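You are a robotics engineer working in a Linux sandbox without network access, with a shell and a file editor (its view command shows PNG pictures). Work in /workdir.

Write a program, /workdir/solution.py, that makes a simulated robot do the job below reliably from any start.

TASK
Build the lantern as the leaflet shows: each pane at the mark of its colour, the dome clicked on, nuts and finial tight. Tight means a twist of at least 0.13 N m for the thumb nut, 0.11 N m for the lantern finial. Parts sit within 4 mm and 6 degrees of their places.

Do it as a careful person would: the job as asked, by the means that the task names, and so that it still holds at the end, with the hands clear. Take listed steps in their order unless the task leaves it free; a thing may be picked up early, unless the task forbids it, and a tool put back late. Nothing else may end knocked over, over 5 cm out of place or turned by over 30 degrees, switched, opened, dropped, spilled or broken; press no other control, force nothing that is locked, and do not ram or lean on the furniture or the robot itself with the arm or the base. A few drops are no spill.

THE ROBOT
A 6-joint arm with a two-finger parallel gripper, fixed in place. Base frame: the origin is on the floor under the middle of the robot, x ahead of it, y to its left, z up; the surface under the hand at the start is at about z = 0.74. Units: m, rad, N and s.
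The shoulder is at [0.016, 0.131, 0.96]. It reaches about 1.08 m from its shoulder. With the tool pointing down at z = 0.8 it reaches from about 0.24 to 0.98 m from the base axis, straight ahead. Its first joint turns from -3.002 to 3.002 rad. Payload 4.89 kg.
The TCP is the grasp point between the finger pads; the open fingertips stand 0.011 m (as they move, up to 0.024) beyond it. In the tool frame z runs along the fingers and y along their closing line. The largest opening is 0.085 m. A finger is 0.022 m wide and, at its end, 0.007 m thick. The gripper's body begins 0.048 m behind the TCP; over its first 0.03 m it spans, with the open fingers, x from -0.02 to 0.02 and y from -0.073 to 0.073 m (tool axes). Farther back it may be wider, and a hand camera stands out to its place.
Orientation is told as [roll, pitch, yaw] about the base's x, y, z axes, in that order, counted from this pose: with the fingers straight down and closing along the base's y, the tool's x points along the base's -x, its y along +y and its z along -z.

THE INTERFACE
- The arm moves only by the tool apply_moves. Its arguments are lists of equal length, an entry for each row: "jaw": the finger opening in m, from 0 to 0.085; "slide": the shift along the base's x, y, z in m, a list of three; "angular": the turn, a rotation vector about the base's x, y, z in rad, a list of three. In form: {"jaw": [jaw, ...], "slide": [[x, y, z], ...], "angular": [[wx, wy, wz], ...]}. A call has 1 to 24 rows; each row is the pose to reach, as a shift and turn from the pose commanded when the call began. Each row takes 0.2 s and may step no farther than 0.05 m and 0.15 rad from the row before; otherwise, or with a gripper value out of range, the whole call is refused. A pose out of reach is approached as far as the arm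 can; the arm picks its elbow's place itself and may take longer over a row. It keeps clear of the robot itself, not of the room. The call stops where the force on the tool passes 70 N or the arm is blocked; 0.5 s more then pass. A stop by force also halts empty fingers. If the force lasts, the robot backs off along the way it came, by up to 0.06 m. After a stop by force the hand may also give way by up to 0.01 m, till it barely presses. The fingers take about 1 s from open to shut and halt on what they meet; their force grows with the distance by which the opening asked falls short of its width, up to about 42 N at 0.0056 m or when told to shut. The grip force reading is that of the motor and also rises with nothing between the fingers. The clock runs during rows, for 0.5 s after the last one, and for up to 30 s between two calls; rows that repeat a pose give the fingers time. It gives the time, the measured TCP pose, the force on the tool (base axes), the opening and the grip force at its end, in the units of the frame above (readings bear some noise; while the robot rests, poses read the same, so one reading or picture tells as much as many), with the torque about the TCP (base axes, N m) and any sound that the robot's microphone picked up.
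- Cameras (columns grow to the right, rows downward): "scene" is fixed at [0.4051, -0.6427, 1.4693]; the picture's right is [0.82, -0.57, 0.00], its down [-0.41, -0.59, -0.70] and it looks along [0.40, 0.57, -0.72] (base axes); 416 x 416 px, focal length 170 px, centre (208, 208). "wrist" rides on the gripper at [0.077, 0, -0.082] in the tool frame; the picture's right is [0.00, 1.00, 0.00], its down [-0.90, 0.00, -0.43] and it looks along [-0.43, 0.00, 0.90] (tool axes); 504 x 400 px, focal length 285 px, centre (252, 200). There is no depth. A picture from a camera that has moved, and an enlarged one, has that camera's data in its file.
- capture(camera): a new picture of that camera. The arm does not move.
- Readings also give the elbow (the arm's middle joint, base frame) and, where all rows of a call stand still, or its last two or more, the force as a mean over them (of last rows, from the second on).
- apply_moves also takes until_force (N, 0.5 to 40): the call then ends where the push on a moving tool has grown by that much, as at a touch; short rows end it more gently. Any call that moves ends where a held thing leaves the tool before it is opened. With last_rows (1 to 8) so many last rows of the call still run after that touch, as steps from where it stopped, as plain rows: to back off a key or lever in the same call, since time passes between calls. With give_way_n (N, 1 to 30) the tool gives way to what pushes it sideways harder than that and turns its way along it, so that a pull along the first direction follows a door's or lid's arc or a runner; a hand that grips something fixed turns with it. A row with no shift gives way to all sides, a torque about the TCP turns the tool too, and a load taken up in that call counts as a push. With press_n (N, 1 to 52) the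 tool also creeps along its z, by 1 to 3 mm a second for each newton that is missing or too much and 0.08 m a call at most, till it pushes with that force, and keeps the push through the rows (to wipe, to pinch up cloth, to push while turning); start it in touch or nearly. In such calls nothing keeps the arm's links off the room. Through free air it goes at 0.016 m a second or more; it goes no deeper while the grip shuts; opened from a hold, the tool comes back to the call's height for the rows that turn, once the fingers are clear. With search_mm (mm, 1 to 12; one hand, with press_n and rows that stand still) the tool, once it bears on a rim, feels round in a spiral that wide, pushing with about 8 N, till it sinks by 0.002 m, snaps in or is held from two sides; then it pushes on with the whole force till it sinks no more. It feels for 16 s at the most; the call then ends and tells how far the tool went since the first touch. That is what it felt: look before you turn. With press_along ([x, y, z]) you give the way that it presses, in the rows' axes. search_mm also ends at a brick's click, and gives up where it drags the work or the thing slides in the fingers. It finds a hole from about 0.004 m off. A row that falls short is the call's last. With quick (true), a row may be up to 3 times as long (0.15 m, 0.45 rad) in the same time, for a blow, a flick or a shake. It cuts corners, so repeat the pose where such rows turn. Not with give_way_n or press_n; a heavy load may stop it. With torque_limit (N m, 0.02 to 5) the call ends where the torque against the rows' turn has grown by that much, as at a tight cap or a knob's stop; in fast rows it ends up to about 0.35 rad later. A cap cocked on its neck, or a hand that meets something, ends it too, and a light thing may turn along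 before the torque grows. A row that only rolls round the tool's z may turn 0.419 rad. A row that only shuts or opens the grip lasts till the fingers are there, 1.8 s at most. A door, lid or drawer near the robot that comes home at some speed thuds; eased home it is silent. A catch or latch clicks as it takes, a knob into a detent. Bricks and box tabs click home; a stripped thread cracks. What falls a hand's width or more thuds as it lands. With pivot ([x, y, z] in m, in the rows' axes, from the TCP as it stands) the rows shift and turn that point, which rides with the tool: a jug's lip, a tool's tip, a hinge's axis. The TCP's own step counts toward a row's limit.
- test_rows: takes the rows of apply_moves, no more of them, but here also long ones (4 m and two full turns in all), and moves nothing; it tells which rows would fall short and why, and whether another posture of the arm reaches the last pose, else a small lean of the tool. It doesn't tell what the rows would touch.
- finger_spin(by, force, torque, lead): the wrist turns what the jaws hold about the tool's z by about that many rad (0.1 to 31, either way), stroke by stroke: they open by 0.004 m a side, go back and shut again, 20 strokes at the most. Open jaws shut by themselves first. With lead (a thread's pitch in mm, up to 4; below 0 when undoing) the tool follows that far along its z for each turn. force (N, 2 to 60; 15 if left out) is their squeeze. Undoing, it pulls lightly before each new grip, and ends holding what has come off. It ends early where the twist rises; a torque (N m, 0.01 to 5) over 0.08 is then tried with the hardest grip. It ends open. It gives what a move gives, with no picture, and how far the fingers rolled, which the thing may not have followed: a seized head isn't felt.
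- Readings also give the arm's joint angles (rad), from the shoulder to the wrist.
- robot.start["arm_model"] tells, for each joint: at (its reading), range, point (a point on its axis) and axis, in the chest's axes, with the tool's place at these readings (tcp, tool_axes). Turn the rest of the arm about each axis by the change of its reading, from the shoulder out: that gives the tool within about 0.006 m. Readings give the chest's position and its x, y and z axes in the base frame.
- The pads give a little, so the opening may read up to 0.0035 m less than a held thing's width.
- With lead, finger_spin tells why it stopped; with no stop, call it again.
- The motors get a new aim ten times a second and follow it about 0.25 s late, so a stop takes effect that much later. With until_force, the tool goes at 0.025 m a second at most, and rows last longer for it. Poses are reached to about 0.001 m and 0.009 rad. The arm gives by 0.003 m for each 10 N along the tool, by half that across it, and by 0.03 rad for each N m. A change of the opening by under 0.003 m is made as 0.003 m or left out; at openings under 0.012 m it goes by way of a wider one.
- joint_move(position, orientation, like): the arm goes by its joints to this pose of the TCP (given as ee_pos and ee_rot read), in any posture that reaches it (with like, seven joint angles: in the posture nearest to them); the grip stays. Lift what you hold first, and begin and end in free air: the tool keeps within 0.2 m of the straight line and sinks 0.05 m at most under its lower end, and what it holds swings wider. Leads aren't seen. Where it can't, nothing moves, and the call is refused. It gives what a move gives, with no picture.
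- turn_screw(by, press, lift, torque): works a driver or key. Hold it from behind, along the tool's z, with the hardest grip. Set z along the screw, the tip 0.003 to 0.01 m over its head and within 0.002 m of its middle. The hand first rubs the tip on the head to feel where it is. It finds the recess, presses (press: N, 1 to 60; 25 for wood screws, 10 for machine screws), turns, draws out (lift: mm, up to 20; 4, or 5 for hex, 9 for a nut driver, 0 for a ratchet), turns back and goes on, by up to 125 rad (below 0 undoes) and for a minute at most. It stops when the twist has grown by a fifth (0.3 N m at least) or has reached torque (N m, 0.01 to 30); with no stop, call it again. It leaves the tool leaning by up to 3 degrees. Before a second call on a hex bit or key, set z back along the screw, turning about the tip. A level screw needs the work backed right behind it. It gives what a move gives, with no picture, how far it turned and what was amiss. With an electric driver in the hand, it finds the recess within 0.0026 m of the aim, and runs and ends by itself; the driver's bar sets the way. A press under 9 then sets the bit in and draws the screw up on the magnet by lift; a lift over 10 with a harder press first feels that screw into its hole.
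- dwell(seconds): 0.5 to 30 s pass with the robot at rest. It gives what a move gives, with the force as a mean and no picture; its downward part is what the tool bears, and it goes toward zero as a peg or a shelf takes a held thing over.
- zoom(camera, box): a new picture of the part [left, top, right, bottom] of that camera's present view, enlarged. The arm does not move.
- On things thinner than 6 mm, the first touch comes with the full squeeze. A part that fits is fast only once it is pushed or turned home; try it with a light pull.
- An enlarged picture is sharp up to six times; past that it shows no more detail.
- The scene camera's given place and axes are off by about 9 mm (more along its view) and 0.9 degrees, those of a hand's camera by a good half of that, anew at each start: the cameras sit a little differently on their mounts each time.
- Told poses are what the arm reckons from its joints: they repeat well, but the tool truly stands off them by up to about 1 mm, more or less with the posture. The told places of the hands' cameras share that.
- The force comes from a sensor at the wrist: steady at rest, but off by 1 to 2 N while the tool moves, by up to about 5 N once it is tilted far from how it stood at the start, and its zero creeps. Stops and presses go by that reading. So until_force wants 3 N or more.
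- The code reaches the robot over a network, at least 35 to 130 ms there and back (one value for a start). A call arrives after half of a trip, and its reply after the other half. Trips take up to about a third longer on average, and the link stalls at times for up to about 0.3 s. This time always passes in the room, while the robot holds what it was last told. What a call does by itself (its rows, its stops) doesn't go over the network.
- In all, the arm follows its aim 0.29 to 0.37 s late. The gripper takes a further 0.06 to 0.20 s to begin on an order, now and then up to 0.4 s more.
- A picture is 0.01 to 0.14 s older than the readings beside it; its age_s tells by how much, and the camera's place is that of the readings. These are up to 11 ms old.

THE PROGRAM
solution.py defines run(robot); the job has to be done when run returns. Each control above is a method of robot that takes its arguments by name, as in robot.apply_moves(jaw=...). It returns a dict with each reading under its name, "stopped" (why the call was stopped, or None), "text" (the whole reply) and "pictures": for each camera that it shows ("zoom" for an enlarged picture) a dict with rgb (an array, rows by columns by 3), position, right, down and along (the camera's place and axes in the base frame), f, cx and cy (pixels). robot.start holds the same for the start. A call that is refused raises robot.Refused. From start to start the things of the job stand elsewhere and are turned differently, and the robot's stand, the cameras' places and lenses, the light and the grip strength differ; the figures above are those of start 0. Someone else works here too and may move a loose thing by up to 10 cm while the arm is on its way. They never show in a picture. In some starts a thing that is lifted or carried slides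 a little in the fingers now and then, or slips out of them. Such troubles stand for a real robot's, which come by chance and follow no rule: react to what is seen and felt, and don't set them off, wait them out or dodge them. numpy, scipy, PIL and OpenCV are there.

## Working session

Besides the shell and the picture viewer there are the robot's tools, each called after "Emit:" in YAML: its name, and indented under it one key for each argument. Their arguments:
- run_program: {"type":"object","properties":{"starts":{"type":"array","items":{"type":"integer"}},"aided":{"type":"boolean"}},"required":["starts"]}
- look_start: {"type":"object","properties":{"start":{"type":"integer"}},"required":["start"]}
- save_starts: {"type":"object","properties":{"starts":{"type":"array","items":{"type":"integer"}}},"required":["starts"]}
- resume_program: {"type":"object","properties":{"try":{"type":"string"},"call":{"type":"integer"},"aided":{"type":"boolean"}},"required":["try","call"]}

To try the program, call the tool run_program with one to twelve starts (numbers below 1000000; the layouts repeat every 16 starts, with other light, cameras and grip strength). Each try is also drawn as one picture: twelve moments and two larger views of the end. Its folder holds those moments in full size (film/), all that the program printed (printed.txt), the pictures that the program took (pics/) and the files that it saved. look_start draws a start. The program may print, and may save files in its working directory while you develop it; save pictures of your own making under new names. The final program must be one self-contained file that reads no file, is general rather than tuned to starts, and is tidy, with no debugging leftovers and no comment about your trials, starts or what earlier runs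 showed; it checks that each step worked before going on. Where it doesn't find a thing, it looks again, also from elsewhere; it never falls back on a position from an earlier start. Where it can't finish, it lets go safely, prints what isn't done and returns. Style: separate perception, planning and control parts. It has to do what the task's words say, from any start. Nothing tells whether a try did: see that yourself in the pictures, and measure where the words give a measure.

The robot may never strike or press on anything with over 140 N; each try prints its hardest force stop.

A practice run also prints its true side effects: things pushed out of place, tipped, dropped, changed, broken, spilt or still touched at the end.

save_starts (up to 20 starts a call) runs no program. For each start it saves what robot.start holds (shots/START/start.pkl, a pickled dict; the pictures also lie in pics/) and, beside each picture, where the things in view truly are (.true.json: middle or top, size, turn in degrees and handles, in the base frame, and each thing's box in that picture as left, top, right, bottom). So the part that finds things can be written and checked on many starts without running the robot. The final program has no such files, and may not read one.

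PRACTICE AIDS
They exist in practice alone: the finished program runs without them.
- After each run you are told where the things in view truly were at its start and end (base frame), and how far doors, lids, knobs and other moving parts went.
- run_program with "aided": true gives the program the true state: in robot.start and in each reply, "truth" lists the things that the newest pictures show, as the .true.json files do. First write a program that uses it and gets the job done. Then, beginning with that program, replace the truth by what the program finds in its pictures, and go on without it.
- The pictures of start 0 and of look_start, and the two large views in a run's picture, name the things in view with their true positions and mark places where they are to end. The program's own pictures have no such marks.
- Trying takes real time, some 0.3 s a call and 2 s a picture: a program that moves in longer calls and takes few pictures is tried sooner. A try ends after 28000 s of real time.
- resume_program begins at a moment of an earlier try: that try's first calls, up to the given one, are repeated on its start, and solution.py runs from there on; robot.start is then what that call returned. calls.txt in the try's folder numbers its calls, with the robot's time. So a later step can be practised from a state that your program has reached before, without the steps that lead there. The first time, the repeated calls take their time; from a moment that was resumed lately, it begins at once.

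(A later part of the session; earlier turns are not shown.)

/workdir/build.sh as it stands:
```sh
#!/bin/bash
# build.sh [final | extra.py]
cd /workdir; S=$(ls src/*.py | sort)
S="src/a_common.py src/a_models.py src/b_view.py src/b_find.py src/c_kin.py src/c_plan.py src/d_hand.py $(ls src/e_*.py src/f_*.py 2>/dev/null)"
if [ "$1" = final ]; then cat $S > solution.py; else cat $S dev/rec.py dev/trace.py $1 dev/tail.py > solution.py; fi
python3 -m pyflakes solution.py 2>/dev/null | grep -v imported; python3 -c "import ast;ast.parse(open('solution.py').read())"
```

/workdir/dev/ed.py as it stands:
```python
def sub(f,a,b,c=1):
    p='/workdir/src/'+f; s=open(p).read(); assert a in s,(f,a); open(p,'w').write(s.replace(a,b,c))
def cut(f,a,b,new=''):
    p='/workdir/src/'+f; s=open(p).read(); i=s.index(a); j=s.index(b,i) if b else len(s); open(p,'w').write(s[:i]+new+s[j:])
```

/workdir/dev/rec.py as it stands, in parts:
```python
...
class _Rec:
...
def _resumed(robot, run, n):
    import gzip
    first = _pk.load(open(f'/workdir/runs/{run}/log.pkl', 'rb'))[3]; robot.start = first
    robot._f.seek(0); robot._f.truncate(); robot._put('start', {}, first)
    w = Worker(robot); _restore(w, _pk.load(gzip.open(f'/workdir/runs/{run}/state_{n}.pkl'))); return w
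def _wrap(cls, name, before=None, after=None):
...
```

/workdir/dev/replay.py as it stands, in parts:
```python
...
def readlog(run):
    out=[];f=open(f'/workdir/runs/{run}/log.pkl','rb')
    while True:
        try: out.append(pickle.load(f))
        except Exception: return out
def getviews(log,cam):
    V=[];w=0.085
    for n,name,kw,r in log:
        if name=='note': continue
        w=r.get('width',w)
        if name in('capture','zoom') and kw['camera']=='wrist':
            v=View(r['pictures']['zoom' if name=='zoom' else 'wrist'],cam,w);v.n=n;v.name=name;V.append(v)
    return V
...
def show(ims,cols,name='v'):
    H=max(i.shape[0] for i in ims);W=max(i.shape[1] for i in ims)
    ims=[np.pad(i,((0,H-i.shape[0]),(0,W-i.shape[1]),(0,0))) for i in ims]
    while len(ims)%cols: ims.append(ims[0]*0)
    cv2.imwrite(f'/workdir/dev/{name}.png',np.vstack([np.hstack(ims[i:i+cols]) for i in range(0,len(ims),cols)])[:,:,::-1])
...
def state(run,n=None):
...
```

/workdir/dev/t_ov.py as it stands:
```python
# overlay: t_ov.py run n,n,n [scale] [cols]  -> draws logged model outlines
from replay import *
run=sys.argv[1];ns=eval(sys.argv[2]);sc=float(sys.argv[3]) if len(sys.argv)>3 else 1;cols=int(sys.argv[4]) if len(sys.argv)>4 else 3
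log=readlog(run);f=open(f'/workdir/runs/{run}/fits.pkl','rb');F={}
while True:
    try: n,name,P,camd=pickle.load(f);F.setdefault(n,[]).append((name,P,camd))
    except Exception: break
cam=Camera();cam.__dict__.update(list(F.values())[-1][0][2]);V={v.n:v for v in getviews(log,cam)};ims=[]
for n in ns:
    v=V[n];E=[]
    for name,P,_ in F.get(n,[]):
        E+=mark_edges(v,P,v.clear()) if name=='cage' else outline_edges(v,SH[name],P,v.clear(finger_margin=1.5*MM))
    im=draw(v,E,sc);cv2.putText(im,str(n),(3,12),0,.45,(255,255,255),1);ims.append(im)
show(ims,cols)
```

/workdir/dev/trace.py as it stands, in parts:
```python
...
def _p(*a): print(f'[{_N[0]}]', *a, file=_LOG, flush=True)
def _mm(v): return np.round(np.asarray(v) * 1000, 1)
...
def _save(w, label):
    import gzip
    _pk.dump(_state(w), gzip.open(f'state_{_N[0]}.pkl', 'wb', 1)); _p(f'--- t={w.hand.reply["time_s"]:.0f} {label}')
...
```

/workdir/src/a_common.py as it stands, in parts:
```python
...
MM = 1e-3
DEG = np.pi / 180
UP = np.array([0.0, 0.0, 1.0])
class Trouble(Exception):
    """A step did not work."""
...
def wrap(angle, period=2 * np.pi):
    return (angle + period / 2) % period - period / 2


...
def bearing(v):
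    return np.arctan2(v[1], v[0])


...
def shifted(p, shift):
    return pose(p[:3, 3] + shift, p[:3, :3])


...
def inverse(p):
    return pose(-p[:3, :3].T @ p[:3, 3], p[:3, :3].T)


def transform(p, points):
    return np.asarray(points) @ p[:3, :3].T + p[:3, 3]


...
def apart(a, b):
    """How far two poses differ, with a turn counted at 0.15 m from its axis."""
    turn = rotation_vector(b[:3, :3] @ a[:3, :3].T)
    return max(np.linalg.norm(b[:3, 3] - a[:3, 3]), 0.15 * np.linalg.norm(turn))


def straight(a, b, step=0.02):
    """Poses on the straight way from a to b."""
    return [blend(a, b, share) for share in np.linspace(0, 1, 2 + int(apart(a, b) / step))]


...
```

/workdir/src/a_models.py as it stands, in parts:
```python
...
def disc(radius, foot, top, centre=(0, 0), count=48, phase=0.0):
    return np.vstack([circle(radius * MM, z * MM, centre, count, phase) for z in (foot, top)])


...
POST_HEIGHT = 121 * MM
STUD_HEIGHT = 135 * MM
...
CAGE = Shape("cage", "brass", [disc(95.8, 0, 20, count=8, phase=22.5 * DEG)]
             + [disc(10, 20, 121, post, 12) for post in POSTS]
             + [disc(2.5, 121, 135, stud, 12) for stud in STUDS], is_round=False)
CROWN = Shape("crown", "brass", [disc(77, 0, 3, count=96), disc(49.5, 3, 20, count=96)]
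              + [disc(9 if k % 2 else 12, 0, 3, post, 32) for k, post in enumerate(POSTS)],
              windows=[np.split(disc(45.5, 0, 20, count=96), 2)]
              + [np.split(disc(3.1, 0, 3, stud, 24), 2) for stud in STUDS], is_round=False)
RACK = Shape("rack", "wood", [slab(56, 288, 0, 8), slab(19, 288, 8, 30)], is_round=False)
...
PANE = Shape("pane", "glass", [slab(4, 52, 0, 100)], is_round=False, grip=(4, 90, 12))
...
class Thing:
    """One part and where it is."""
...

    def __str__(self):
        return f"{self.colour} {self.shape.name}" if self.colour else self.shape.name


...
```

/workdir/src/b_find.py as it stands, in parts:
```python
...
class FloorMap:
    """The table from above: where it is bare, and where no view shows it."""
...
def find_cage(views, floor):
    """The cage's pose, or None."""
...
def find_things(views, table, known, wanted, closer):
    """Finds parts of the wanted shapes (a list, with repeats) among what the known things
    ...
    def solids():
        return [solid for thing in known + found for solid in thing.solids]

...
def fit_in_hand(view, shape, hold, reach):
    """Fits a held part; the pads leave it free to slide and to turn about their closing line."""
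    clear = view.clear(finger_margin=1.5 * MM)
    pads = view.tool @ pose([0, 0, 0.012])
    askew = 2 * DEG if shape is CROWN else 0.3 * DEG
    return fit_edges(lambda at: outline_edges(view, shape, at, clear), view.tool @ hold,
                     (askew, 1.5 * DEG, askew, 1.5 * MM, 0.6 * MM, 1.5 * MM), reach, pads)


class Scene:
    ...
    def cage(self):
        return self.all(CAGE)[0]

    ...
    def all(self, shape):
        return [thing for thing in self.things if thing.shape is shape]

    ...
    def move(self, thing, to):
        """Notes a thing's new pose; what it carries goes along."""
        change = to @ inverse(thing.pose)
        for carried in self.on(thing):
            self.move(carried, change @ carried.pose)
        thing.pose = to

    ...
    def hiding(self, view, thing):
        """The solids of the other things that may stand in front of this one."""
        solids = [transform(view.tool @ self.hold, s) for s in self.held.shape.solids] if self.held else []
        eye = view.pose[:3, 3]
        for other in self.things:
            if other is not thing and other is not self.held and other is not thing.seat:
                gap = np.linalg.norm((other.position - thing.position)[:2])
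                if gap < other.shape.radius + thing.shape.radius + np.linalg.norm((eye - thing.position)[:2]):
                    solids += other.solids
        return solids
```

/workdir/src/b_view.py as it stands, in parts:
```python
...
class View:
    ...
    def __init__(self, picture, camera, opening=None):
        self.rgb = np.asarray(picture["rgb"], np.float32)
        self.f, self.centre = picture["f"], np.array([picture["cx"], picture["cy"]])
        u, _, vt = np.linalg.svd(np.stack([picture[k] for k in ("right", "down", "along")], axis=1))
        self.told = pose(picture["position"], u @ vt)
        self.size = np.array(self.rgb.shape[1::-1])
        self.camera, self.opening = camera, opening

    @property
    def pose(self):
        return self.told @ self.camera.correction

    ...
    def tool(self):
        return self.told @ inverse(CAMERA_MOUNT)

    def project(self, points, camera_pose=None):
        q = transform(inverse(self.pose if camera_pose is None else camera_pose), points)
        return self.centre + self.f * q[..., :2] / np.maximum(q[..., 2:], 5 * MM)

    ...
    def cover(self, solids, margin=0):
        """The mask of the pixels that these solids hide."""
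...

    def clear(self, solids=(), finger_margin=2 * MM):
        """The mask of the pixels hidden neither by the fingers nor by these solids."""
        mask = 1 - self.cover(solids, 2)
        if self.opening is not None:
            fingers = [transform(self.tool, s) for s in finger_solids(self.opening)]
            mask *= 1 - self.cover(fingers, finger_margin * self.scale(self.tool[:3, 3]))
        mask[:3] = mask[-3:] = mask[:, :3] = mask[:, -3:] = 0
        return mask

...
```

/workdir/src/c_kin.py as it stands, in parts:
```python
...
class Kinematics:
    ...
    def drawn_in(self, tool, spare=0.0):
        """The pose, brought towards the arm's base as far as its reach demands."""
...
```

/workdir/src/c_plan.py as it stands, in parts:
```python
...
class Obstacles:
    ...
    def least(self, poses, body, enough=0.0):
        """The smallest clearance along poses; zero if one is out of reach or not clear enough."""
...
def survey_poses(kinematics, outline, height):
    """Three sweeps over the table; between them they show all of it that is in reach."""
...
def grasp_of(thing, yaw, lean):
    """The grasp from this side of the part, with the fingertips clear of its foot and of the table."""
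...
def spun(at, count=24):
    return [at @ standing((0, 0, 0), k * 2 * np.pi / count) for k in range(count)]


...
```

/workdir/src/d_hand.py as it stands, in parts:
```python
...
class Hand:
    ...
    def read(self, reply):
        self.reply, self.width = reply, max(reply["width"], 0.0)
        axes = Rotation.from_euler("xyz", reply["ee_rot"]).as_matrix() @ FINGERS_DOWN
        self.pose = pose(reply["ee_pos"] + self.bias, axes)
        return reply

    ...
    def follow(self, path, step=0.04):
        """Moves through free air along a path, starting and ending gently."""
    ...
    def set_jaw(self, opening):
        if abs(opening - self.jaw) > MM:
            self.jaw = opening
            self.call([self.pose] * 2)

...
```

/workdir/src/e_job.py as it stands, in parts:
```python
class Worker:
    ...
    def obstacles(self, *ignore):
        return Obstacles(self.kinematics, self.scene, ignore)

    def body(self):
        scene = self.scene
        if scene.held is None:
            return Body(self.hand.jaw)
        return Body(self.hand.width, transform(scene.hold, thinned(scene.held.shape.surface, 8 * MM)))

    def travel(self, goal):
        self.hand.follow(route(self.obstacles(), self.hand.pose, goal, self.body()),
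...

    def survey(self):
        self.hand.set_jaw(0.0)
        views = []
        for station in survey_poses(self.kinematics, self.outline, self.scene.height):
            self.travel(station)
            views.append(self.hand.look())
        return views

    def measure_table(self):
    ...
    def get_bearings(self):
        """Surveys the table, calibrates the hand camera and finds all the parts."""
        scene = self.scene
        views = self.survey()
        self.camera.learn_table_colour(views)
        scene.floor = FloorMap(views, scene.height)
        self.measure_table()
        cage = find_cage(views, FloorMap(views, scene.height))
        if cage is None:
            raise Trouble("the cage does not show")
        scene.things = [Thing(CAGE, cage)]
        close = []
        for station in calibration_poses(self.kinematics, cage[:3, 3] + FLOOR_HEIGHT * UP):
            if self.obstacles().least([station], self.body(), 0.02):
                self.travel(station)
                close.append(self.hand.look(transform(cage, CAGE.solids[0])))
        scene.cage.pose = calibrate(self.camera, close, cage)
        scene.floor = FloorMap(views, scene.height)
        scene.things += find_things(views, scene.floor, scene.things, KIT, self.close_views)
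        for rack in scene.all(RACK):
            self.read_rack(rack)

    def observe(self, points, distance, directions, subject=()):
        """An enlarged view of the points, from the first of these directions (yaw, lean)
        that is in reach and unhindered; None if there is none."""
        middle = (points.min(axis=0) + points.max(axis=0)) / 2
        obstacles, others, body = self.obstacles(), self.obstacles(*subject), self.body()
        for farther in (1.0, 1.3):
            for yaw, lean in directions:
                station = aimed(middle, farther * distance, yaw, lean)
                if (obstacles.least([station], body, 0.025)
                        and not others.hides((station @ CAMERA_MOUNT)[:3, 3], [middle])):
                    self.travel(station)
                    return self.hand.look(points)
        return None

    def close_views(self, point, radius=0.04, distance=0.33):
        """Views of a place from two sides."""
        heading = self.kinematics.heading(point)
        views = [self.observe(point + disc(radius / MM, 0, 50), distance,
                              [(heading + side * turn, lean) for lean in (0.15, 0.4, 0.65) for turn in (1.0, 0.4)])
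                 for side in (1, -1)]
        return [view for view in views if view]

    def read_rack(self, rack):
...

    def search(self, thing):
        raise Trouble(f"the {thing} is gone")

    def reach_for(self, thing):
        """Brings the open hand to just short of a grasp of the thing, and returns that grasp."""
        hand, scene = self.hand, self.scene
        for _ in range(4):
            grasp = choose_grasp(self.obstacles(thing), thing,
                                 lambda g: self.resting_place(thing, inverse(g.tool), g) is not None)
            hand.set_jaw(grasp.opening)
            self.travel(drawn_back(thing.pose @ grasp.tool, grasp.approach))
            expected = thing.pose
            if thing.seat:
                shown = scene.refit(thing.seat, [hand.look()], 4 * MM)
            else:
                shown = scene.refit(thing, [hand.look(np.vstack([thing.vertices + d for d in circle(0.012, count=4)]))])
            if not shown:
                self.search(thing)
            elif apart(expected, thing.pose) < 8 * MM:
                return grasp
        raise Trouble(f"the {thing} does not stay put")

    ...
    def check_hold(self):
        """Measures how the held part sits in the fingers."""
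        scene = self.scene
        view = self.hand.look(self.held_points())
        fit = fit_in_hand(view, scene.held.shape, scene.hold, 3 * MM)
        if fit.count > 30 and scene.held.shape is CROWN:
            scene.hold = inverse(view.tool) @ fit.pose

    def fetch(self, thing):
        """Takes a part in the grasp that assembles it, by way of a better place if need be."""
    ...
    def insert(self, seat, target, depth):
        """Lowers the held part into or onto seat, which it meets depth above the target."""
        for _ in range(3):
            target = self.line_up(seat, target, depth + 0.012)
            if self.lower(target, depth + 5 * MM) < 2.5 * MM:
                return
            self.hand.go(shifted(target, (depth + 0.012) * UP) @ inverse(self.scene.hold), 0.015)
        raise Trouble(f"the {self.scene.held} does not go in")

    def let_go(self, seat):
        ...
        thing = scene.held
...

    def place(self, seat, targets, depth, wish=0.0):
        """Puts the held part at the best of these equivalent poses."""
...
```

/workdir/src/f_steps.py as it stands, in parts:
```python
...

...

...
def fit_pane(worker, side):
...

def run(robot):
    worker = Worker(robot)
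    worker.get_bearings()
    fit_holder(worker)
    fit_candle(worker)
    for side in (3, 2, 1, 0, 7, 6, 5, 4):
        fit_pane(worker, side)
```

```bash
cd /workdir; cat $(ls -d runs/* | tail -1)/trace.txt | cut -c1-120 | grep -v stop:
```

```text
[80] --- t=162 fit_candle ()
[80]   grasp candle [0.732 0.096 0.74 ] lean 0 w 20
[83]   refit candle [ 0.6 -0.4  0. ] r[0. 0. 0.] 1.00 132
[91]   hold candle [ 0.4  0.1 -1. ] r[-0.4 -1.1  0. ] 0.97 78 w20.5
[93]   hold candle [ 0.5 -0.2 -0.2] r[-0.1  0.3  0. ] 0.17 14 w20.5
[94]   refit cage [-0.4 -0.1  0. ] r[ 0.  0. -0.] 0.85 251
[98]   lower -0.0 [0.4 1.3 0.8]
[100] --- t=196 fit_pane (3,)
[100]   grasp blue pane [0.636 0.51  0.748] lean 0 w 4
[103]   refit rack [ 0.2 -0.2  0. ] r[0. 0. 0.] 1.00 80
[111]   hold pane [-0. -0.  0.] r[0. 0. 0.] 0.00 0 w4.0
[114]   hold pane [ 1.2 -1.3 -0.1] r[ 0.3  0.3 -0.1] 0.16 12 w4.0
[115]   refit cage [0.3 0.5 0. ] r[ 0.  0. -0.] 0.85 238
[121]   lower 0.3 [-3.2 -2.   1.5]
[123] --- t=239 fit_pane (2,)
[123]   grasp yellow pane [0.64  0.438 0.748] lean 0 w 4
[126]   refit rack [0.1 0.3 0. ] r[0. 0. 0.] 0.92 61
[134]   hold pane [0. 0. 0.] r[-0. -0.  0.] 0.00 0 w4.0
[136]   hold pane [ 0.6  1.4 -0. ] r[-0.2  0.2  0.1] 0.14 10 w4.0
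[137]   refit cage [-0.2 -0.2  0. ] r[0. 0. 0.] 0.82 217
[144]   lower 0.3 [-1.   0.4  0.8]
[146] --- t=282 fit_pane (1,)
[146]   grasp green pane [0.841 0.348 0.748] lean 0 w 4
[150]   refit rack [0.3 0.  0. ] r[0. 0. 0.] 1.00 90
[157]   hold pane [-0. -0.  0.] r[0. 0. 0.] 0.00 0 w4.0
[159]   hold pane [ 0.6  1.4 -0. ] r[-0.2  0.2  0.1] 0.17 12 w4.0
[160]   refit cage [ 0.2 -0.1  0. ] r[0. 0. 0.] 0.86 237
[165]   lower -0.4 [-2.5  3.5  0.9]
[167] --- t=325 fit_pane (0,)
[167]   grasp red pane [0.633 0.582 0.748] lean 0 w 4
[170]   refit rack [-0.1 -1.1  0. ] r[ 0.  0. -0.] 1.00 86
[176]   hold pane [ 0.  0. -0.] r[-0.  0.  0.] 0.00 0 w4.0
[178]   hold pane [ 0.3  0.9 -0. ] r[-0.1  0.1  0.1] 0.19 14 w4.0
[179]   refit cage [-0.1 -0.1  0. ] r[ 0.  0. -0.] 0.81 202
[184]   lower 5.1 [-0.1  1.3  0.2]
[187]   hold pane [ 0.7  1.5 -0. ] r[-0.2  0.2  0.1] 0.19 14 w4.0
[188]   refit cage [-0.3 -0.1  0. ] r[0. 0. 0.] 0.80 196
[194]   lower 5.4 [0.9 1.6 1.6]
[197]   hold pane [ 1.   1.9 -0. ] r[-0.2  0.3  0.2] 0.18 13 w4.0
[198]   refit cage [-0.1  0.1  0. ] r[ 0.  0. -0.] 0.81 196
[204]   lower 5.2 [0.7 1.2 0.8]
[205] TROUBLE the red pane does not go in
```

```bash
cd /workdir/dev; cat > t_calls.py <<'E'
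from replay import *
log=readlog(sys.argv[1]);a,b=int(sys.argv[2]),int(sys.argv[3])
for n,name,kw,r in log:
    if a<=n<=b and name!='start':
        if name in('zoom','capture'): print(n,name);continue
        k={k:v for k,v in kw.items() if k not in('jaw','slide','angular')}
        s=f"{len(kw['jaw'])}r jaw{kw['jaw'][-1]*1000:.0f} {np.round(np.array(kw['slide'][-1])*1000,1)}" if 'jaw' in kw else name
        extra=[l for l in r['text'].split('\n') if l.split(':')[0] not in ('time_s','ee_pos','ee_rot','ft_force','mean force','ft_torque','width','gripper_force','joint angles','elbow','chest position','chest axes',"joints allow a turn about the tool's z of")]
        print(n,s,k or '',np.round(np.array(r['ee_pos'])*1000,1),'F',r['ft_force'],'T',r['ft_torque'],'w%.1f'%(r['width']*1000),' '.join(extra)[:int(sys.argv[4]) if len(sys.argv)>4 else 40])
E
python3 t_calls.py 012_start4 179 186; python3 t_calls.py 012_start4 161 166; python3 t_ov.py 012_start4 '[103,111,114,176,178,179]'
```

```text
179 zoom
180 4r jaw0 [-0.3 -0.4 -0.5]  [548.7 333.2 975. ] F [0.6, 0.7, 0.1] T [-0.08, 0.06, -0.01] w4.0 
181 2r jaw0 [ 0.6 -0.1 -0.3]  [550.  332.8 974.1] F [0.4, 0.5, -0.4] T [-0.05, 0.05, -0.02] w4.0 
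182 4r jaw0 [-0.7  0.3 -6.4]  [548.9 333.2 967.8] F [-0.1, 0.7, 0.3] T [-0.08, -0.04, -0.02] w4.0 
183 24r jaw0 [  0.3  -0.1 -70. ] {'until_force': 6.0} [549.2 333.6 897.9] F [-0.2, 1.0, 0.1] T [-0.07, 0.03, 0.0] w4.0 
184 12r jaw0 [  0.1  -0.5 -32.2] {'until_force': 6.0} [549.1 333.7 866.8] F [-0.1, 1.3, 0.2] T [-0.08, 0.0, 0.01] w4.0 stopped in row 12: the force on the tool
185 11r jaw0 [  0.2  -0.6 107.9]  [549.4 333.  974.8] F [0.6, 0.5, -0.4] T [-0.05, 0.06, -0.01] w4.0 
186 4r jaw0 [-0.1  0.1 -0.1]  [549.4 333.1 974.5] F [0.7, 0.1, -0.2] T [0.02, 0.08, 0.0] w4.0 
161 4r jaw0 [ 0.3 -0.3  0.2]  [498.1 308.4 974.5] F [0.1, 0.4, 0.0] T [-0.05, 0.01, 0.02] w4.0 
162 4r jaw0 [ 0.3 -0.  -6.9]  [498.5 308.1 967.5] F [-0.2, 0.1, -0.1] T [0.0, -0.06, 0.0] w4.0 
163 24r jaw0 [ -0.1   0.2 -71.9] {'until_force': 6.0} [498.2 308.7 896.4] F [-3.1, 2.6, 0.6] T [0.07, 0.06, -0.04] w4.0 
164 11r jaw0 [  0.2  -0.3 -30.8] {'until_force': 6.0} [497.6 308.8 865.4] F [-2.4, 2.8, 1.4] T [0.03, 0.09, -0.06] w4.0 
165 11r jaw0 [ 0.8 -0.4 -7.8] {'until_force': 4.0} [498.1 309.4 861.2] F [-2.5, 3.5, 0.9] T [0.0, 0.1, -0.07] w4.0 stopped in row 8: the force on the tool 
166 2r jaw18 [0. 0. 0.]  [498.  309.4 861.2] F [0.2, 0.7, 0.2] T [-0.08, 0.01, 0.0] w18.0 
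```

View /workdir/dev/v.png

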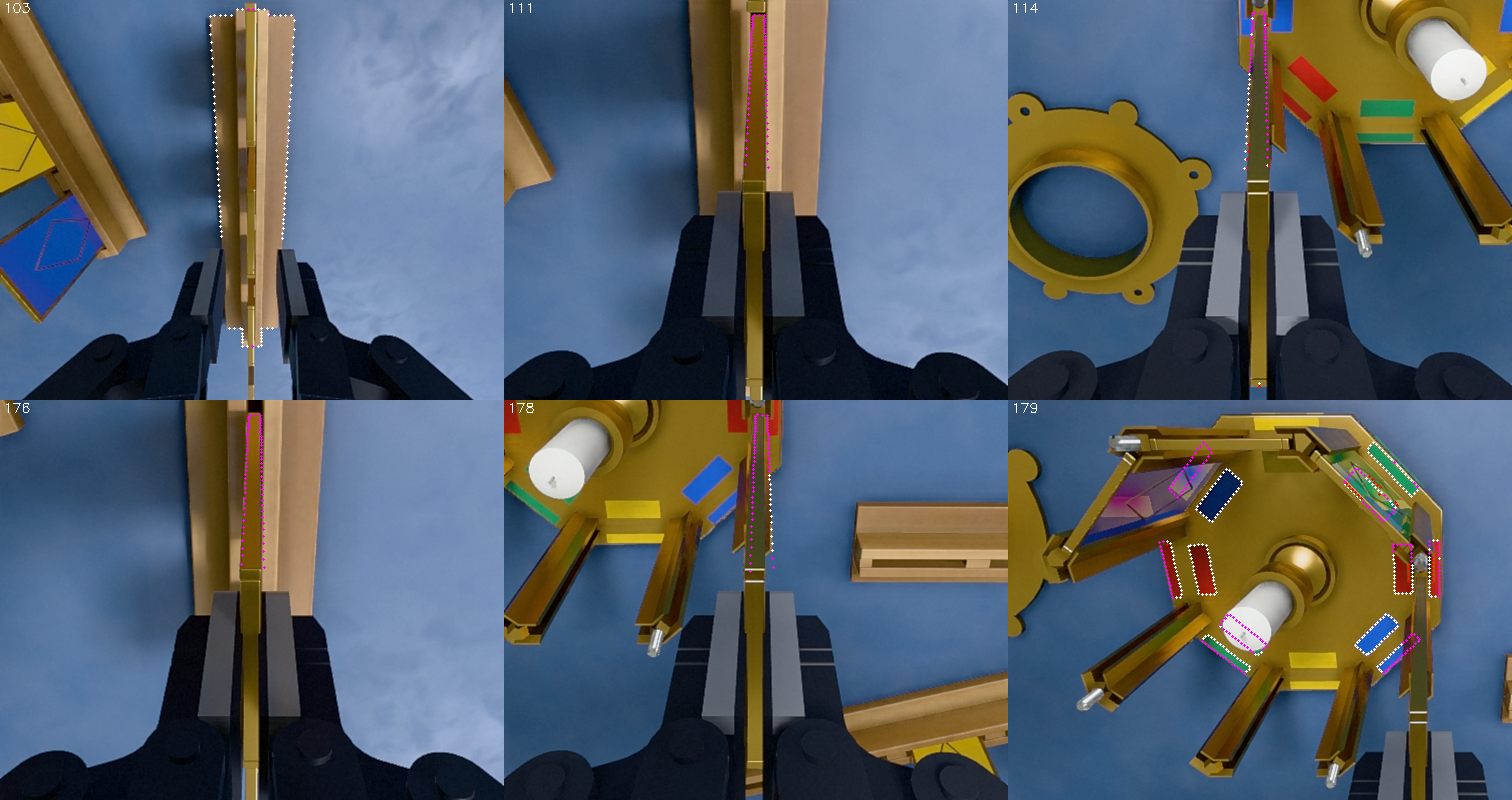

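```bash
cd /workdir/dev; cat > t4.py <<'E'
from replay import *
run='012_start4';log=readlog(run);cam,sc=state(run);V={v.n:v for v in getviews(log,cam)};ims=[]
hold=inverse(grasp_of(Thing(PANE,np.eye(4)),np.pi/2,0).tool)
for n in (111,114,134,136,157,159,176,178):
    v=V[n];im=cv2.resize(v.rgb.astype(np.uint8),None,fx=2.2,fy=2.2,interpolation=cv2.INTER_CUBIC)
    for x,z in((26,0),(26,4),(26,96),(26,100),(22,100),(-22,100),(-26,100)):
        p=transform(v.tool@hold,np.array([0,x,z])*MM)
        if transform(inverse(v.tool),p)[0]*x<0: p=transform(v.tool@hold,np.array([0,-x,z])*MM)
        q=(v.project(p)*2.2).astype(int);cv2.line(im,(q[0]+35,q[1]),(q[0]+60,q[1]),(255,255,255),1)
    ims.append(im[:,470:650])
show(ims,8)
E
python3 t4.py
```

```text
(no output)
```

View /workdir/dev/v.png

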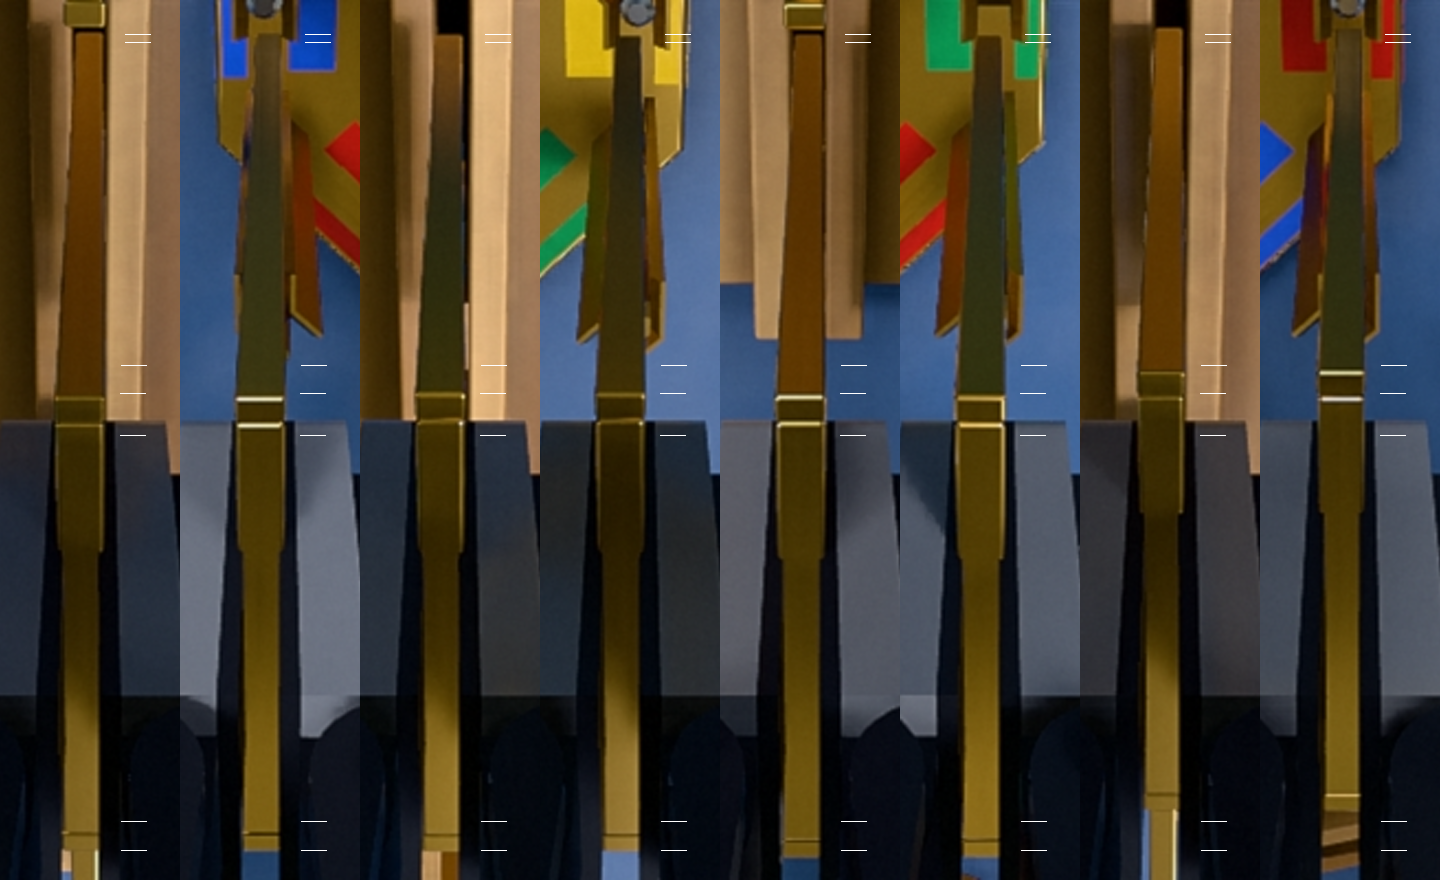

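```bash
cd /workdir/dev; cat >> trace.py <<'E'
def _truth_hold(r, w):
    th = w.scene.held; key = {'candle': 'short candle'}.get(th.shape.name, th.shape.name)
    mid = transform(w.hand.pose @ w.scene.hold, th.shape.height / 2 * UP)
    c = [t for t in _T.get('now', []) if t['name'].endswith(key)]
    if c:
        t = min(c, key=lambda t: np.linalg.norm(t['centre'] - mid))
        _p('     true-held', _mm(w.hand.pose[:3, :3].T @ (t['centre'] - mid)), 'tilt', t['tilt'], 'yaw', round(wrap(t['yaw'] * DEG - bearing((w.hand.pose @ w.scene.hold)[:3, 0]), np.pi / 2) / DEG, 1))
_wrap(Worker, 'check_hold', after=_truth_hold)
E
python3 - <<'E'
from ed import *
sub('e_job.py','< 2.5 * MM:','< 8 * MM:')
sub('f_steps.py','def run(robot):','''def fit_crown_on(worker):
    scene = worker.scene
    worker.fetch(scene.all(CROWN)[0])
    worker.place(scene.cage, spun(scene.cage.pose @ pose(POST_HEIGHT * UP), 4), STUD_HEIGHT - POST_HEIGHT)
    worker.let_go(scene.cage)


def run(robot):''')
E
cat > x1.py <<'E'
def run(robot):
    worker = _resumed(robot, '012_start4', 167)
    for side in (0, 7, 6, 5, 4):
        fit_pane(worker, side)
    fit_crown_on(worker)
    _save(worker,'end')
E
cat > tail.py <<'E'
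_run = run
def run(robot):
    try: _run(_Rec(robot))
    except Exception: _p(_tb.format_exc()[-900:]); print('exception')
E
cd ..; ./build.sh dev/x1.py; sed -n '1,2p;86,88p' runs/012_start4/calls.txt | cut -c1-150
```

```text
1 2.1 s apply_moves
2 4.3 s apply_moves
86 173.1 s apply_moves
87 174.7 s apply_moves
88 175.8 s apply_moves
```

Emit:
resume_program:
  try: "012_start4"
  call: 167
  aided: true

```text
start 4: the program ran to its end; ended at 534 s after 113 calls; force stops 0; side effects: none; picture: runs/013_start4/film.png
truly, at the start (base frame, m): lantern cage middle [0.553, 0.26, 0.807], turned -87.0 degrees; lantern pane middle [0.629, 0.654, 0.798], turned 3.0 degrees; lantern pane middle [0.632, 0.582, 0.798], turned 3.0 degrees; lantern pane middle [0.636, 0.51, 0.798], turned 3.0 degrees; lantern pane middle [0.639, 0.438, 0.798], turned 3.0 degrees; lantern pane middle [0.767, 0.553, 0.798], turned 20.0 degrees; lantern pane middle [0.792, 0.485, 0.798], turned 20.0 degrees; lantern pane middle [0.816, 0.417, 0.798], turned 20.0 degrees; lantern pane middle [0.841, 0.349, 0.798], turned 20.0 degrees; candle holder middle [0.493, 0.407, 0.774], turned 68.0 degrees; short candle middle [0.731, 0.097, 0.769], turned -133.0 degrees; lantern crown middle [0.534, 0.013, 0.75], turned 136.0 degrees; lantern bead middle [0.919, -0.147, 0.752], turned 34.0 degrees; thumb nut middle [0.578, -0.158, 0.751], turned -13.0 degrees; thumb nut middle [0.765, -0.245, 0.751], turned 37.0 degrees; thumb nut middle [0.676, -0.162, 0.751], turned 140.0 degrees
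truly, at the end (base frame, m): lantern cage middle [0.553, 0.26, 0.807], turned -87.0 degrees; lantern pane middle [0.609, 0.21, 0.81], turned -42.0 degrees; lantern pane middle [0.55, 0.334, 0.81], turned -87.0 degrees; lantern pane middle [0.504, 0.204, 0.81], turned -132.0 degrees; lantern pane middle [0.603, 0.315, 0.81], turned -132.0 degrees; lantern pane middle [0.627, 0.265, 0.81], turned 3.0 degrees; lantern pane middle [0.557, 0.185, 0.81], turned -87.0 degrees; lantern pane middle [0.498, 0.309, 0.81], turned 138.0 degrees; candle holder middle [0.552, 0.26, 0.794], turned 27.0 degrees; short candle middle [0.552, 0.259, 0.839], turned -114.0 degrees; lantern crown middle [0.49, 0.049, 0.75], turned 136.0 degrees; thumb nut middle [0.578, -0.158, 0.751], turned -13.0 degrees; lantern dome middle [0.869, -0.046, 0.804], turned 6.0 degrees
exception
```

```bash
cd /workdir; cat $(ls -d runs/* | tail -1)/trace.txt | cut -c1-120 | grep -v -e stop: -e 'hold pane' -e 'refit rack'
```

```text
[167] --- t=325 fit_pane (0,)
[167]   grasp red pane [0.633 0.582 0.748] lean 0 w 4
[176]      true-held [-1.   1.  -0.1] tilt 0 yaw 0.3
[178]      true-held [0.9 0.7 2.6] tilt 1 yaw 0.5
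[179]   refit cage [-0.2  0.   0. ] r[ 0.  0. -0.] 0.80 194
[185]   lower 3.1 [0.5 0.3 1.8]
[187] --- t=362 fit_pane (7,)
[187]   grasp blue pane [0.768 0.552 0.748] lean 0 w 4
[198]      true-held [-2.   1.1  0.1] tilt 1 yaw 0.2
[200]      true-held [-0.1  0.6  0.8] tilt 0 yaw 0.3
[201]   refit cage [ 0.  -0.2  0. ] r[ 0.  0. -0.] 0.79 175
[208]   lower 0.6 [-1.6  3.3  0.6]
[210] --- t=405 fit_pane (6,)
[210]   grasp yellow pane [0.793 0.484 0.748] lean 0 w 4
[222]      true-held [-2.1  0.3 -0.2] tilt 0 yaw 0.4
[224]      true-held [-1.8 -0.1  0.2] tilt 0 yaw 0.6
[225]   refit cage [-0.1  0.2  0. ] r[ 0.   0.  -0.1] 0.75 152
[231]   lower 0.7 [-0.5  0.6  0.8]
[233] --- t=447 fit_pane (5,)
[233]   grasp green pane [0.63  0.652 0.748] lean 0 w 4
[243]      true-held [-0.7  0.9 -0.7] tilt 0 yaw 0.6
[245]      true-held [-0.3  1.5 -0.2] tilt 0 yaw 0.5
[246]   refit cage [ 0.  -0.1  0. ] r[0. 0. 0.] 0.91 178
[252]   lower -0.0 [0.1 0.1 1.2]
[254] --- t=488 fit_pane (4,)
[254]   grasp red pane [0.817 0.416 0.748] lean 0 w 4
[265]      true-held [-0.2  0.1 -0.4] tilt 0 yaw -0.1
[267]      true-held [ 0.8  0.5 -0.5] tilt 0 yaw -0.2
[268]   refit cage [0.  0.3 0. ] r[ 0.  0. -0.] 0.87 144
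[275]   lower 0.2 [ 0.3 -0.5  1.3]
[277] --- t=530 fit_crown_on ()
[277]   grasp crown [0.535 0.012 0.74 ] lean 0 w 5
[280]   refit crown [ -3.9 -10.4   0. ] r[ 0.   0.  -0.8] 0.03 9
[280] TROUBLE the crown is gone
[280] Traceback (most recent call last):
  File "solution.py", line 1775, in run
    try: _run(_Rec(robot))
         ~~~~^^^^^^^^^^^^^
  File "solution.py", line 1771, in run
    fit_crown_on(worker)
    ~~~~~~~~~~~~^^^^^^^^
  File "solution.py", line 1731, in f
    r = fn(*a, **k)
  File "solution.py", line 1677, in fit_crown_on
    worker.fetch(scene.all(CROWN)[0])
    ~~~~~~~~~~~~^^^^^^^^^^^^^^^^^^^^^
  File "solution.py", line 1551, in fetch
    grasp = self.reach_for(thing)
  File "solution.py", line 1517, in reach_for
    self.search(thing)
    ~~~~~~~~~~~^^^^^^^
  File "solution.py", line 1501, in search
    raise Trouble(f"the {thing} is gone")
<run_path>.Trouble: the crown is gone
```

```bash
cd /workdir/dev; python3 - <<'E'
from ed import *
cut('e_job.py','    def search(self','    def reach_for','''    def search(self, thing):
        """Looks for a thing that is not where it was: nearby first, then all over the table."""
        scene = self.scene
        self.rise()
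        others = [other for other in scene.things if other is not scene.held and not other.is_part_of(thing)]
        for look_round in (lambda: self.views_around(thing.position * [1, 1, 0] + scene.height * UP), self.survey):
            views = look_round()
            if thing.shape is CAGE:
                found = find_cage(views, FloorMap(views, scene.height))
            else:
                found = find_things(views, scene.floor, others, [thing.shape], self.close_views)
                found = found[0].pose if found else None
            if found is not None:
                if thing.shape in (CAGE, RACK):
                    found = min(spun(found, 2), key=lambda at: apart(at, thing.pose))
                scene.move(thing, found)
                return
        raise Trouble(f"the {thing} is nowhere to be seen")

''')
sub('e_job.py','''    def survey(self):
        self.hand.set_jaw(0.0)
        views = []
        for station in survey_poses(self.kinematics, self.outline, self.scene.height):
            self.travel(station)
            views.append(self.hand.look())
        return views
''','''    def rise(self):
        """Lifts the hand straight up, above everything that may stand on the table."""
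        tool = self.hand.pose
        lack = self.scene.height + 0.26 - tool[2, 3]
        if lack > 0:
            self.hand.follow([self.kinematics.drawn_in(p, MM) for p in straight(tool, shifted(tool, lack * UP))], 0.03)

    def look(self, points=None):
        view = self.hand.look(points)
        if self.scene.held:
            view.load = [transform(view.tool @ self.scene.hold, solid) for solid in self.scene.held.shape.solids]
        return view

    def survey(self):
        self.hand.set_jaw(0.0)
        views = []
        for station in survey_poses(self.kinematics, self.outline, self.scene.height):
            if self.obstacles().least([station], self.body(), 0.02):
                self.travel(station)
                views.append(self.look())
        return views
''')
sub('e_job.py','''    def close_views(self, point, radius=0.04, distance=0.33):
        """Views of a place from two sides."""
        heading = self.kinematics.heading(point)
        views = [self.observe(point + disc(radius / MM, 0, 50), distance,
                              [(heading + side * turn, lean) for lean in (0.15, 0.4, 0.65) for turn in (1.0, 0.4)])
                 for side in (1, -1)]
        return [view for view in views if view]
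''','''    def close_views(self, point):
        """Views of a small place from two sides."""
        heading = self.kinematics.heading(point)
        views = [self.observe(point + disc(40, 0, 50), 0.33,
                              [(heading + side * turn, lean) for lean in (0.15, 0.4, 0.65) for turn in (1.0, 0.4)])
                 for side in (1, -1)]
        return [view for view in views if view]

    def views_around(self, point):
        """Views of the table round a point, from three sides."""
        self.hand.set_jaw(0.0)
        heading = self.kinematics.heading(point)
        views = [self.observe(point + disc(200, 0, 50), 0.46,
                              [(heading + side * turn, lean) for lean in (-0.1, 0.15, 0.4, 0.65) for turn in (1.7, 0.8)],
                              self.scene.things) for side in (1, 0, -1)]
        return [view for view in views if view]
''')
s=open('/workdir/src/e_job.py').read()
s=s.replace('return self.hand.look(points)','return self.look(points)').replace('[hand.look(','[self.look(').replace('view = self.hand.look(self.held','view = self.look(self.held').replace('close.append(self.hand.look','close.append(self.look')
open('/workdir/src/e_job.py','w').write(s)
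sub('b_view.py','''        self.camera, self.opening = camera, opening
''','''        self.camera, self.opening = camera, opening
        self.load = []      # the solids of a held part
''')
sub('b_view.py','''    def clear(self, solids=(), finger_margin=2 * MM):
        """The mask of the pixels hidden neither by the fingers nor by these solids."""
        mask = 1 - self.cover(solids, 2)
''','''    def clear(self, solids=(), finger_margin=2 * MM, load=True):
        """The mask of the pixels hidden neither by the fingers and their load nor by these solids."""
        mask = 1 - self.cover(list(solids) + (self.load if load else []), 2)
''')
sub('b_find.py','view.clear(finger_margin=1.5 * MM)','view.clear(finger_margin=1.5 * MM, load=False)')
sub('b_find.py','''        solids = [transform(view.tool @ self.hold, s) for s in self.held.shape.solids] if self.held else []
        eye = view.pose[:3, 3]
''','''        solids, eye = [], view.pose[:3, 3]
''')
sub('a_models.py','''    def __str__(self):''','''    def is_part_of(self, other):
        return self is other or (self.seat is not None and self.seat.is_part_of(other))

    def __str__(self):''')
E
cat > x1.py <<'E'
def run(robot):
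    worker = _resumed(robot, '013_start4', 277)
    scene=worker.scene;hand=worker.hand
    worker.fetch(scene.all(CROWN)[0])
    _save(worker,'crown held'); _p(hand.force, hand.reply['ft_torque'])
    worker.place(scene.cage, spun(scene.cage.pose @ pose(POST_HEIGHT * UP), 4), STUD_HEIGHT - POST_HEIGHT)
    worker.look()
    worker.let_go(scene.cage)
    worker.look()
    _save(worker,'end')
E
cd ..; ./build.sh dev/x1.py
```

```text
(no output)
```

Emit:
resume_program:
  try: "013_start4"
  call: 277
  aided: true

```text
start 4: the program ran to its end; ended at 622 s after 44 calls; force stops 0; side effects: none; picture: runs/014_start4/film.png
truly, at the start (base frame, m): lantern cage middle [0.553, 0.26, 0.807], turned -87.0 degrees; lantern pane middle [0.629, 0.654, 0.798], turned 3.0 degrees; lantern pane middle [0.632, 0.582, 0.798], turned 3.0 degrees; lantern pane middle [0.636, 0.51, 0.798], turned 3.0 degrees; lantern pane middle [0.639, 0.438, 0.798], turned 3.0 degrees; lantern pane middle [0.767, 0.553, 0.798], turned 20.0 degrees; lantern pane middle [0.792, 0.485, 0.798], turned 20.0 degrees; lantern pane middle [0.816, 0.417, 0.798], turned 20.0 degrees; lantern pane middle [0.841, 0.349, 0.798], turned 20.0 degrees; candle holder middle [0.493, 0.407, 0.774], turned 68.0 degrees; short candle middle [0.731, 0.097, 0.769], turned -133.0 degrees; lantern crown middle [0.534, 0.013, 0.75], turned 136.0 degrees; lantern bead middle [0.919, -0.147, 0.752], turned 34.0 degrees; thumb nut middle [0.578, -0.158, 0.751], turned -13.0 degrees; thumb nut middle [0.765, -0.245, 0.751], turned 37.0 degrees; thumb nut middle [0.676, -0.162, 0.751], turned 140.0 degrees
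truly, at the end (base frame, m): lantern cage middle [0.553, 0.26, 0.807], turned -87.0 degrees; lantern pane middle [0.628, 0.652, 0.798], turned 3.0 degrees; lantern pane middle [0.55, 0.334, 0.81], turned -87.0 degrees; lantern pane middle [0.504, 0.204, 0.81], turned -132.0 degrees; lantern pane middle [0.603, 0.315, 0.81], turned -131.0 degrees; lantern pane middle [0.627, 0.265, 0.81], turned 3.0 degrees; lantern pane middle [0.558, 0.185, 0.81], turned -87.0 degrees; lantern pane middle [0.498, 0.309, 0.81], turned 138.0 degrees; candle holder middle [0.552, 0.26, 0.794], turned 27.0 degrees; short candle middle [0.552, 0.259, 0.839], turned -114.0 degrees; lantern crown middle [0.49, 0.049, 0.75], turned 136.0 degrees; thumb nut middle [0.578, -0.158, 0.751], turned -13.0 degrees; thumb nut middle [0.765, -0.245, 0.751], turned 37.0 degrees; thumb nut middle [0.676, -0.162, 0.751], turned 140.0 degrees; thumb nut middle [0.639, -0.245, 0.751], turned 83.0 degrees; lantern dome middle [0.869, -0.046, 0.804], turned 6.0 degrees
exception
```

```bash
cd /workdir; cat $(ls -d runs/* | tail -1)/trace.txt | cut -c1-120 
```

```text
[277]   grasp crown [0.535 0.012 0.74 ] lean 0 w 5
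[280]   refit crown [-3.8 -9.7  0. ] r[ 0.   0.  -0.4] 0.03 8
[288]   grasp crown [0.492 0.047 0.74 ] lean 0 w 5
[291]   refit crown [-1.7 -0.3  0. ] r[ 0.  0. -0.] 0.40 110
[299]   grasp crown [0.491 0.048 0.74 ] lean 0 w 5
[302]   refit crown [-1.1 -0.4  0. ] r[0.  0.  0.1] 0.41 112
[310]   grasp crown [0.491 0.048 0.74 ] lean 0 w 5
[313]   refit crown [-1.1 -0.7  0. ] r[0. 0. 0.] 0.42 114
[321] TROUBLE the crown does not stay put
[321] Traceback (most recent call last):
  File "solution.py", line 1821, in run
    try: _run(_Rec(robot))
         ~~~~^^^^^^^^^^^^^
  File "solution.py", line 1812, in run
    worker.fetch(scene.all(CROWN)[0])
    ~~~~~~~~~~~~^^^^^^^^^^^^^^^^^^^^^
  File "solution.py", line 1593, in fetch
    grasp = self.reach_for(thing)
  File "solution.py", line 1562, in reach_for
    raise Trouble(f"the {thing} does not stay put")
<run_path>.Trouble: the crown does not stay put
```

```bash
cd /workdir/dev; python3 t_ov.py 014_start4 '[291,283]' 1.6 2
```

```text
Traceback (most recent call last):
  File "/workdir/dev/t_ov.py", line 10, in <module>
    v=V[n];E=[]
      ~^^^
KeyError: 283
```

View /workdir/dev/v.png

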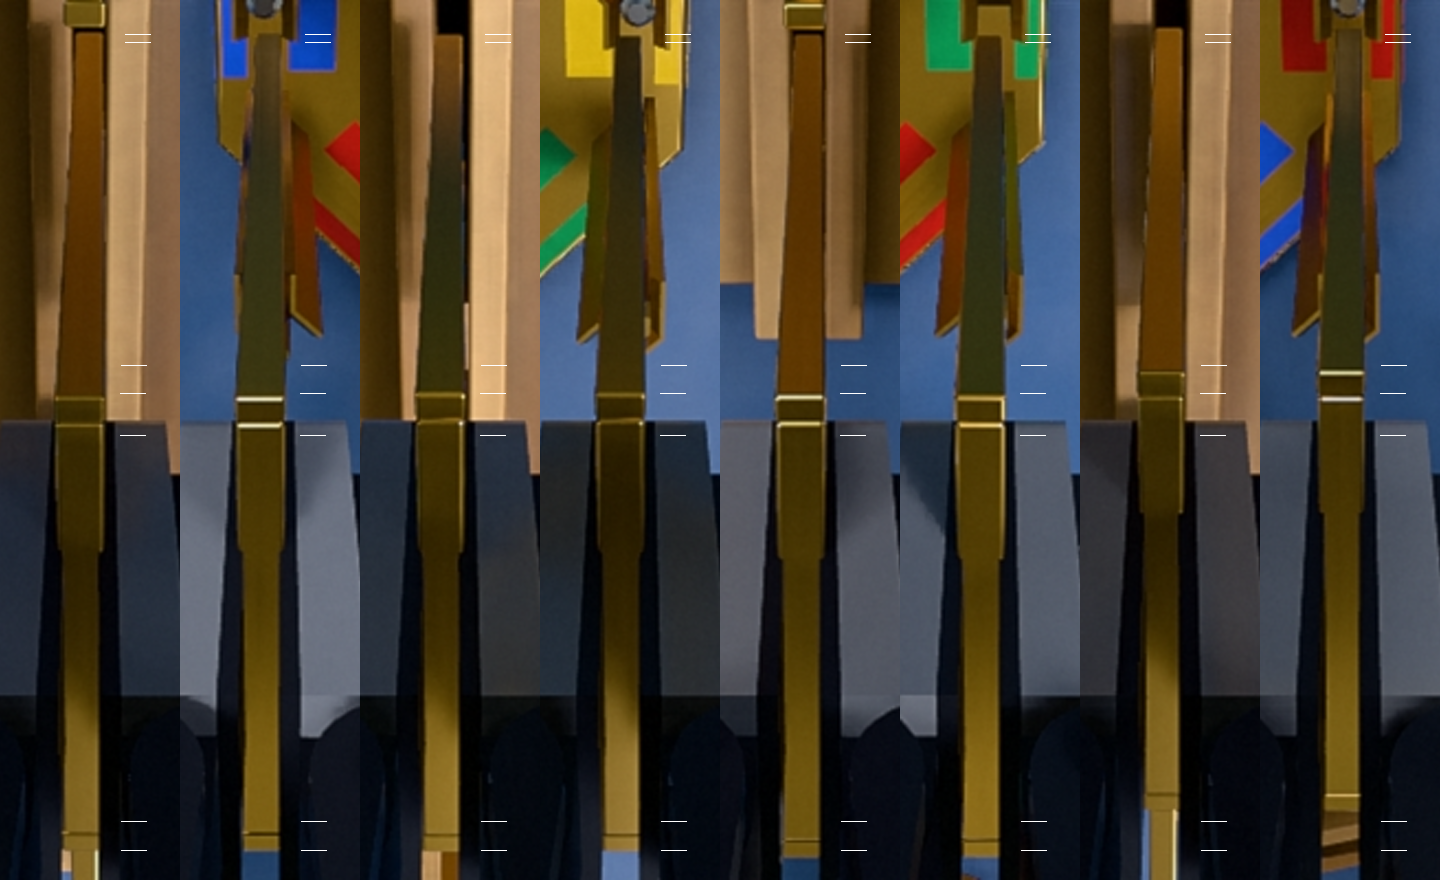

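```bash
cd /workdir/dev; python3 t_ov.py 014_start4 '[291]' 2.2 1
```

```text
(no output)
```

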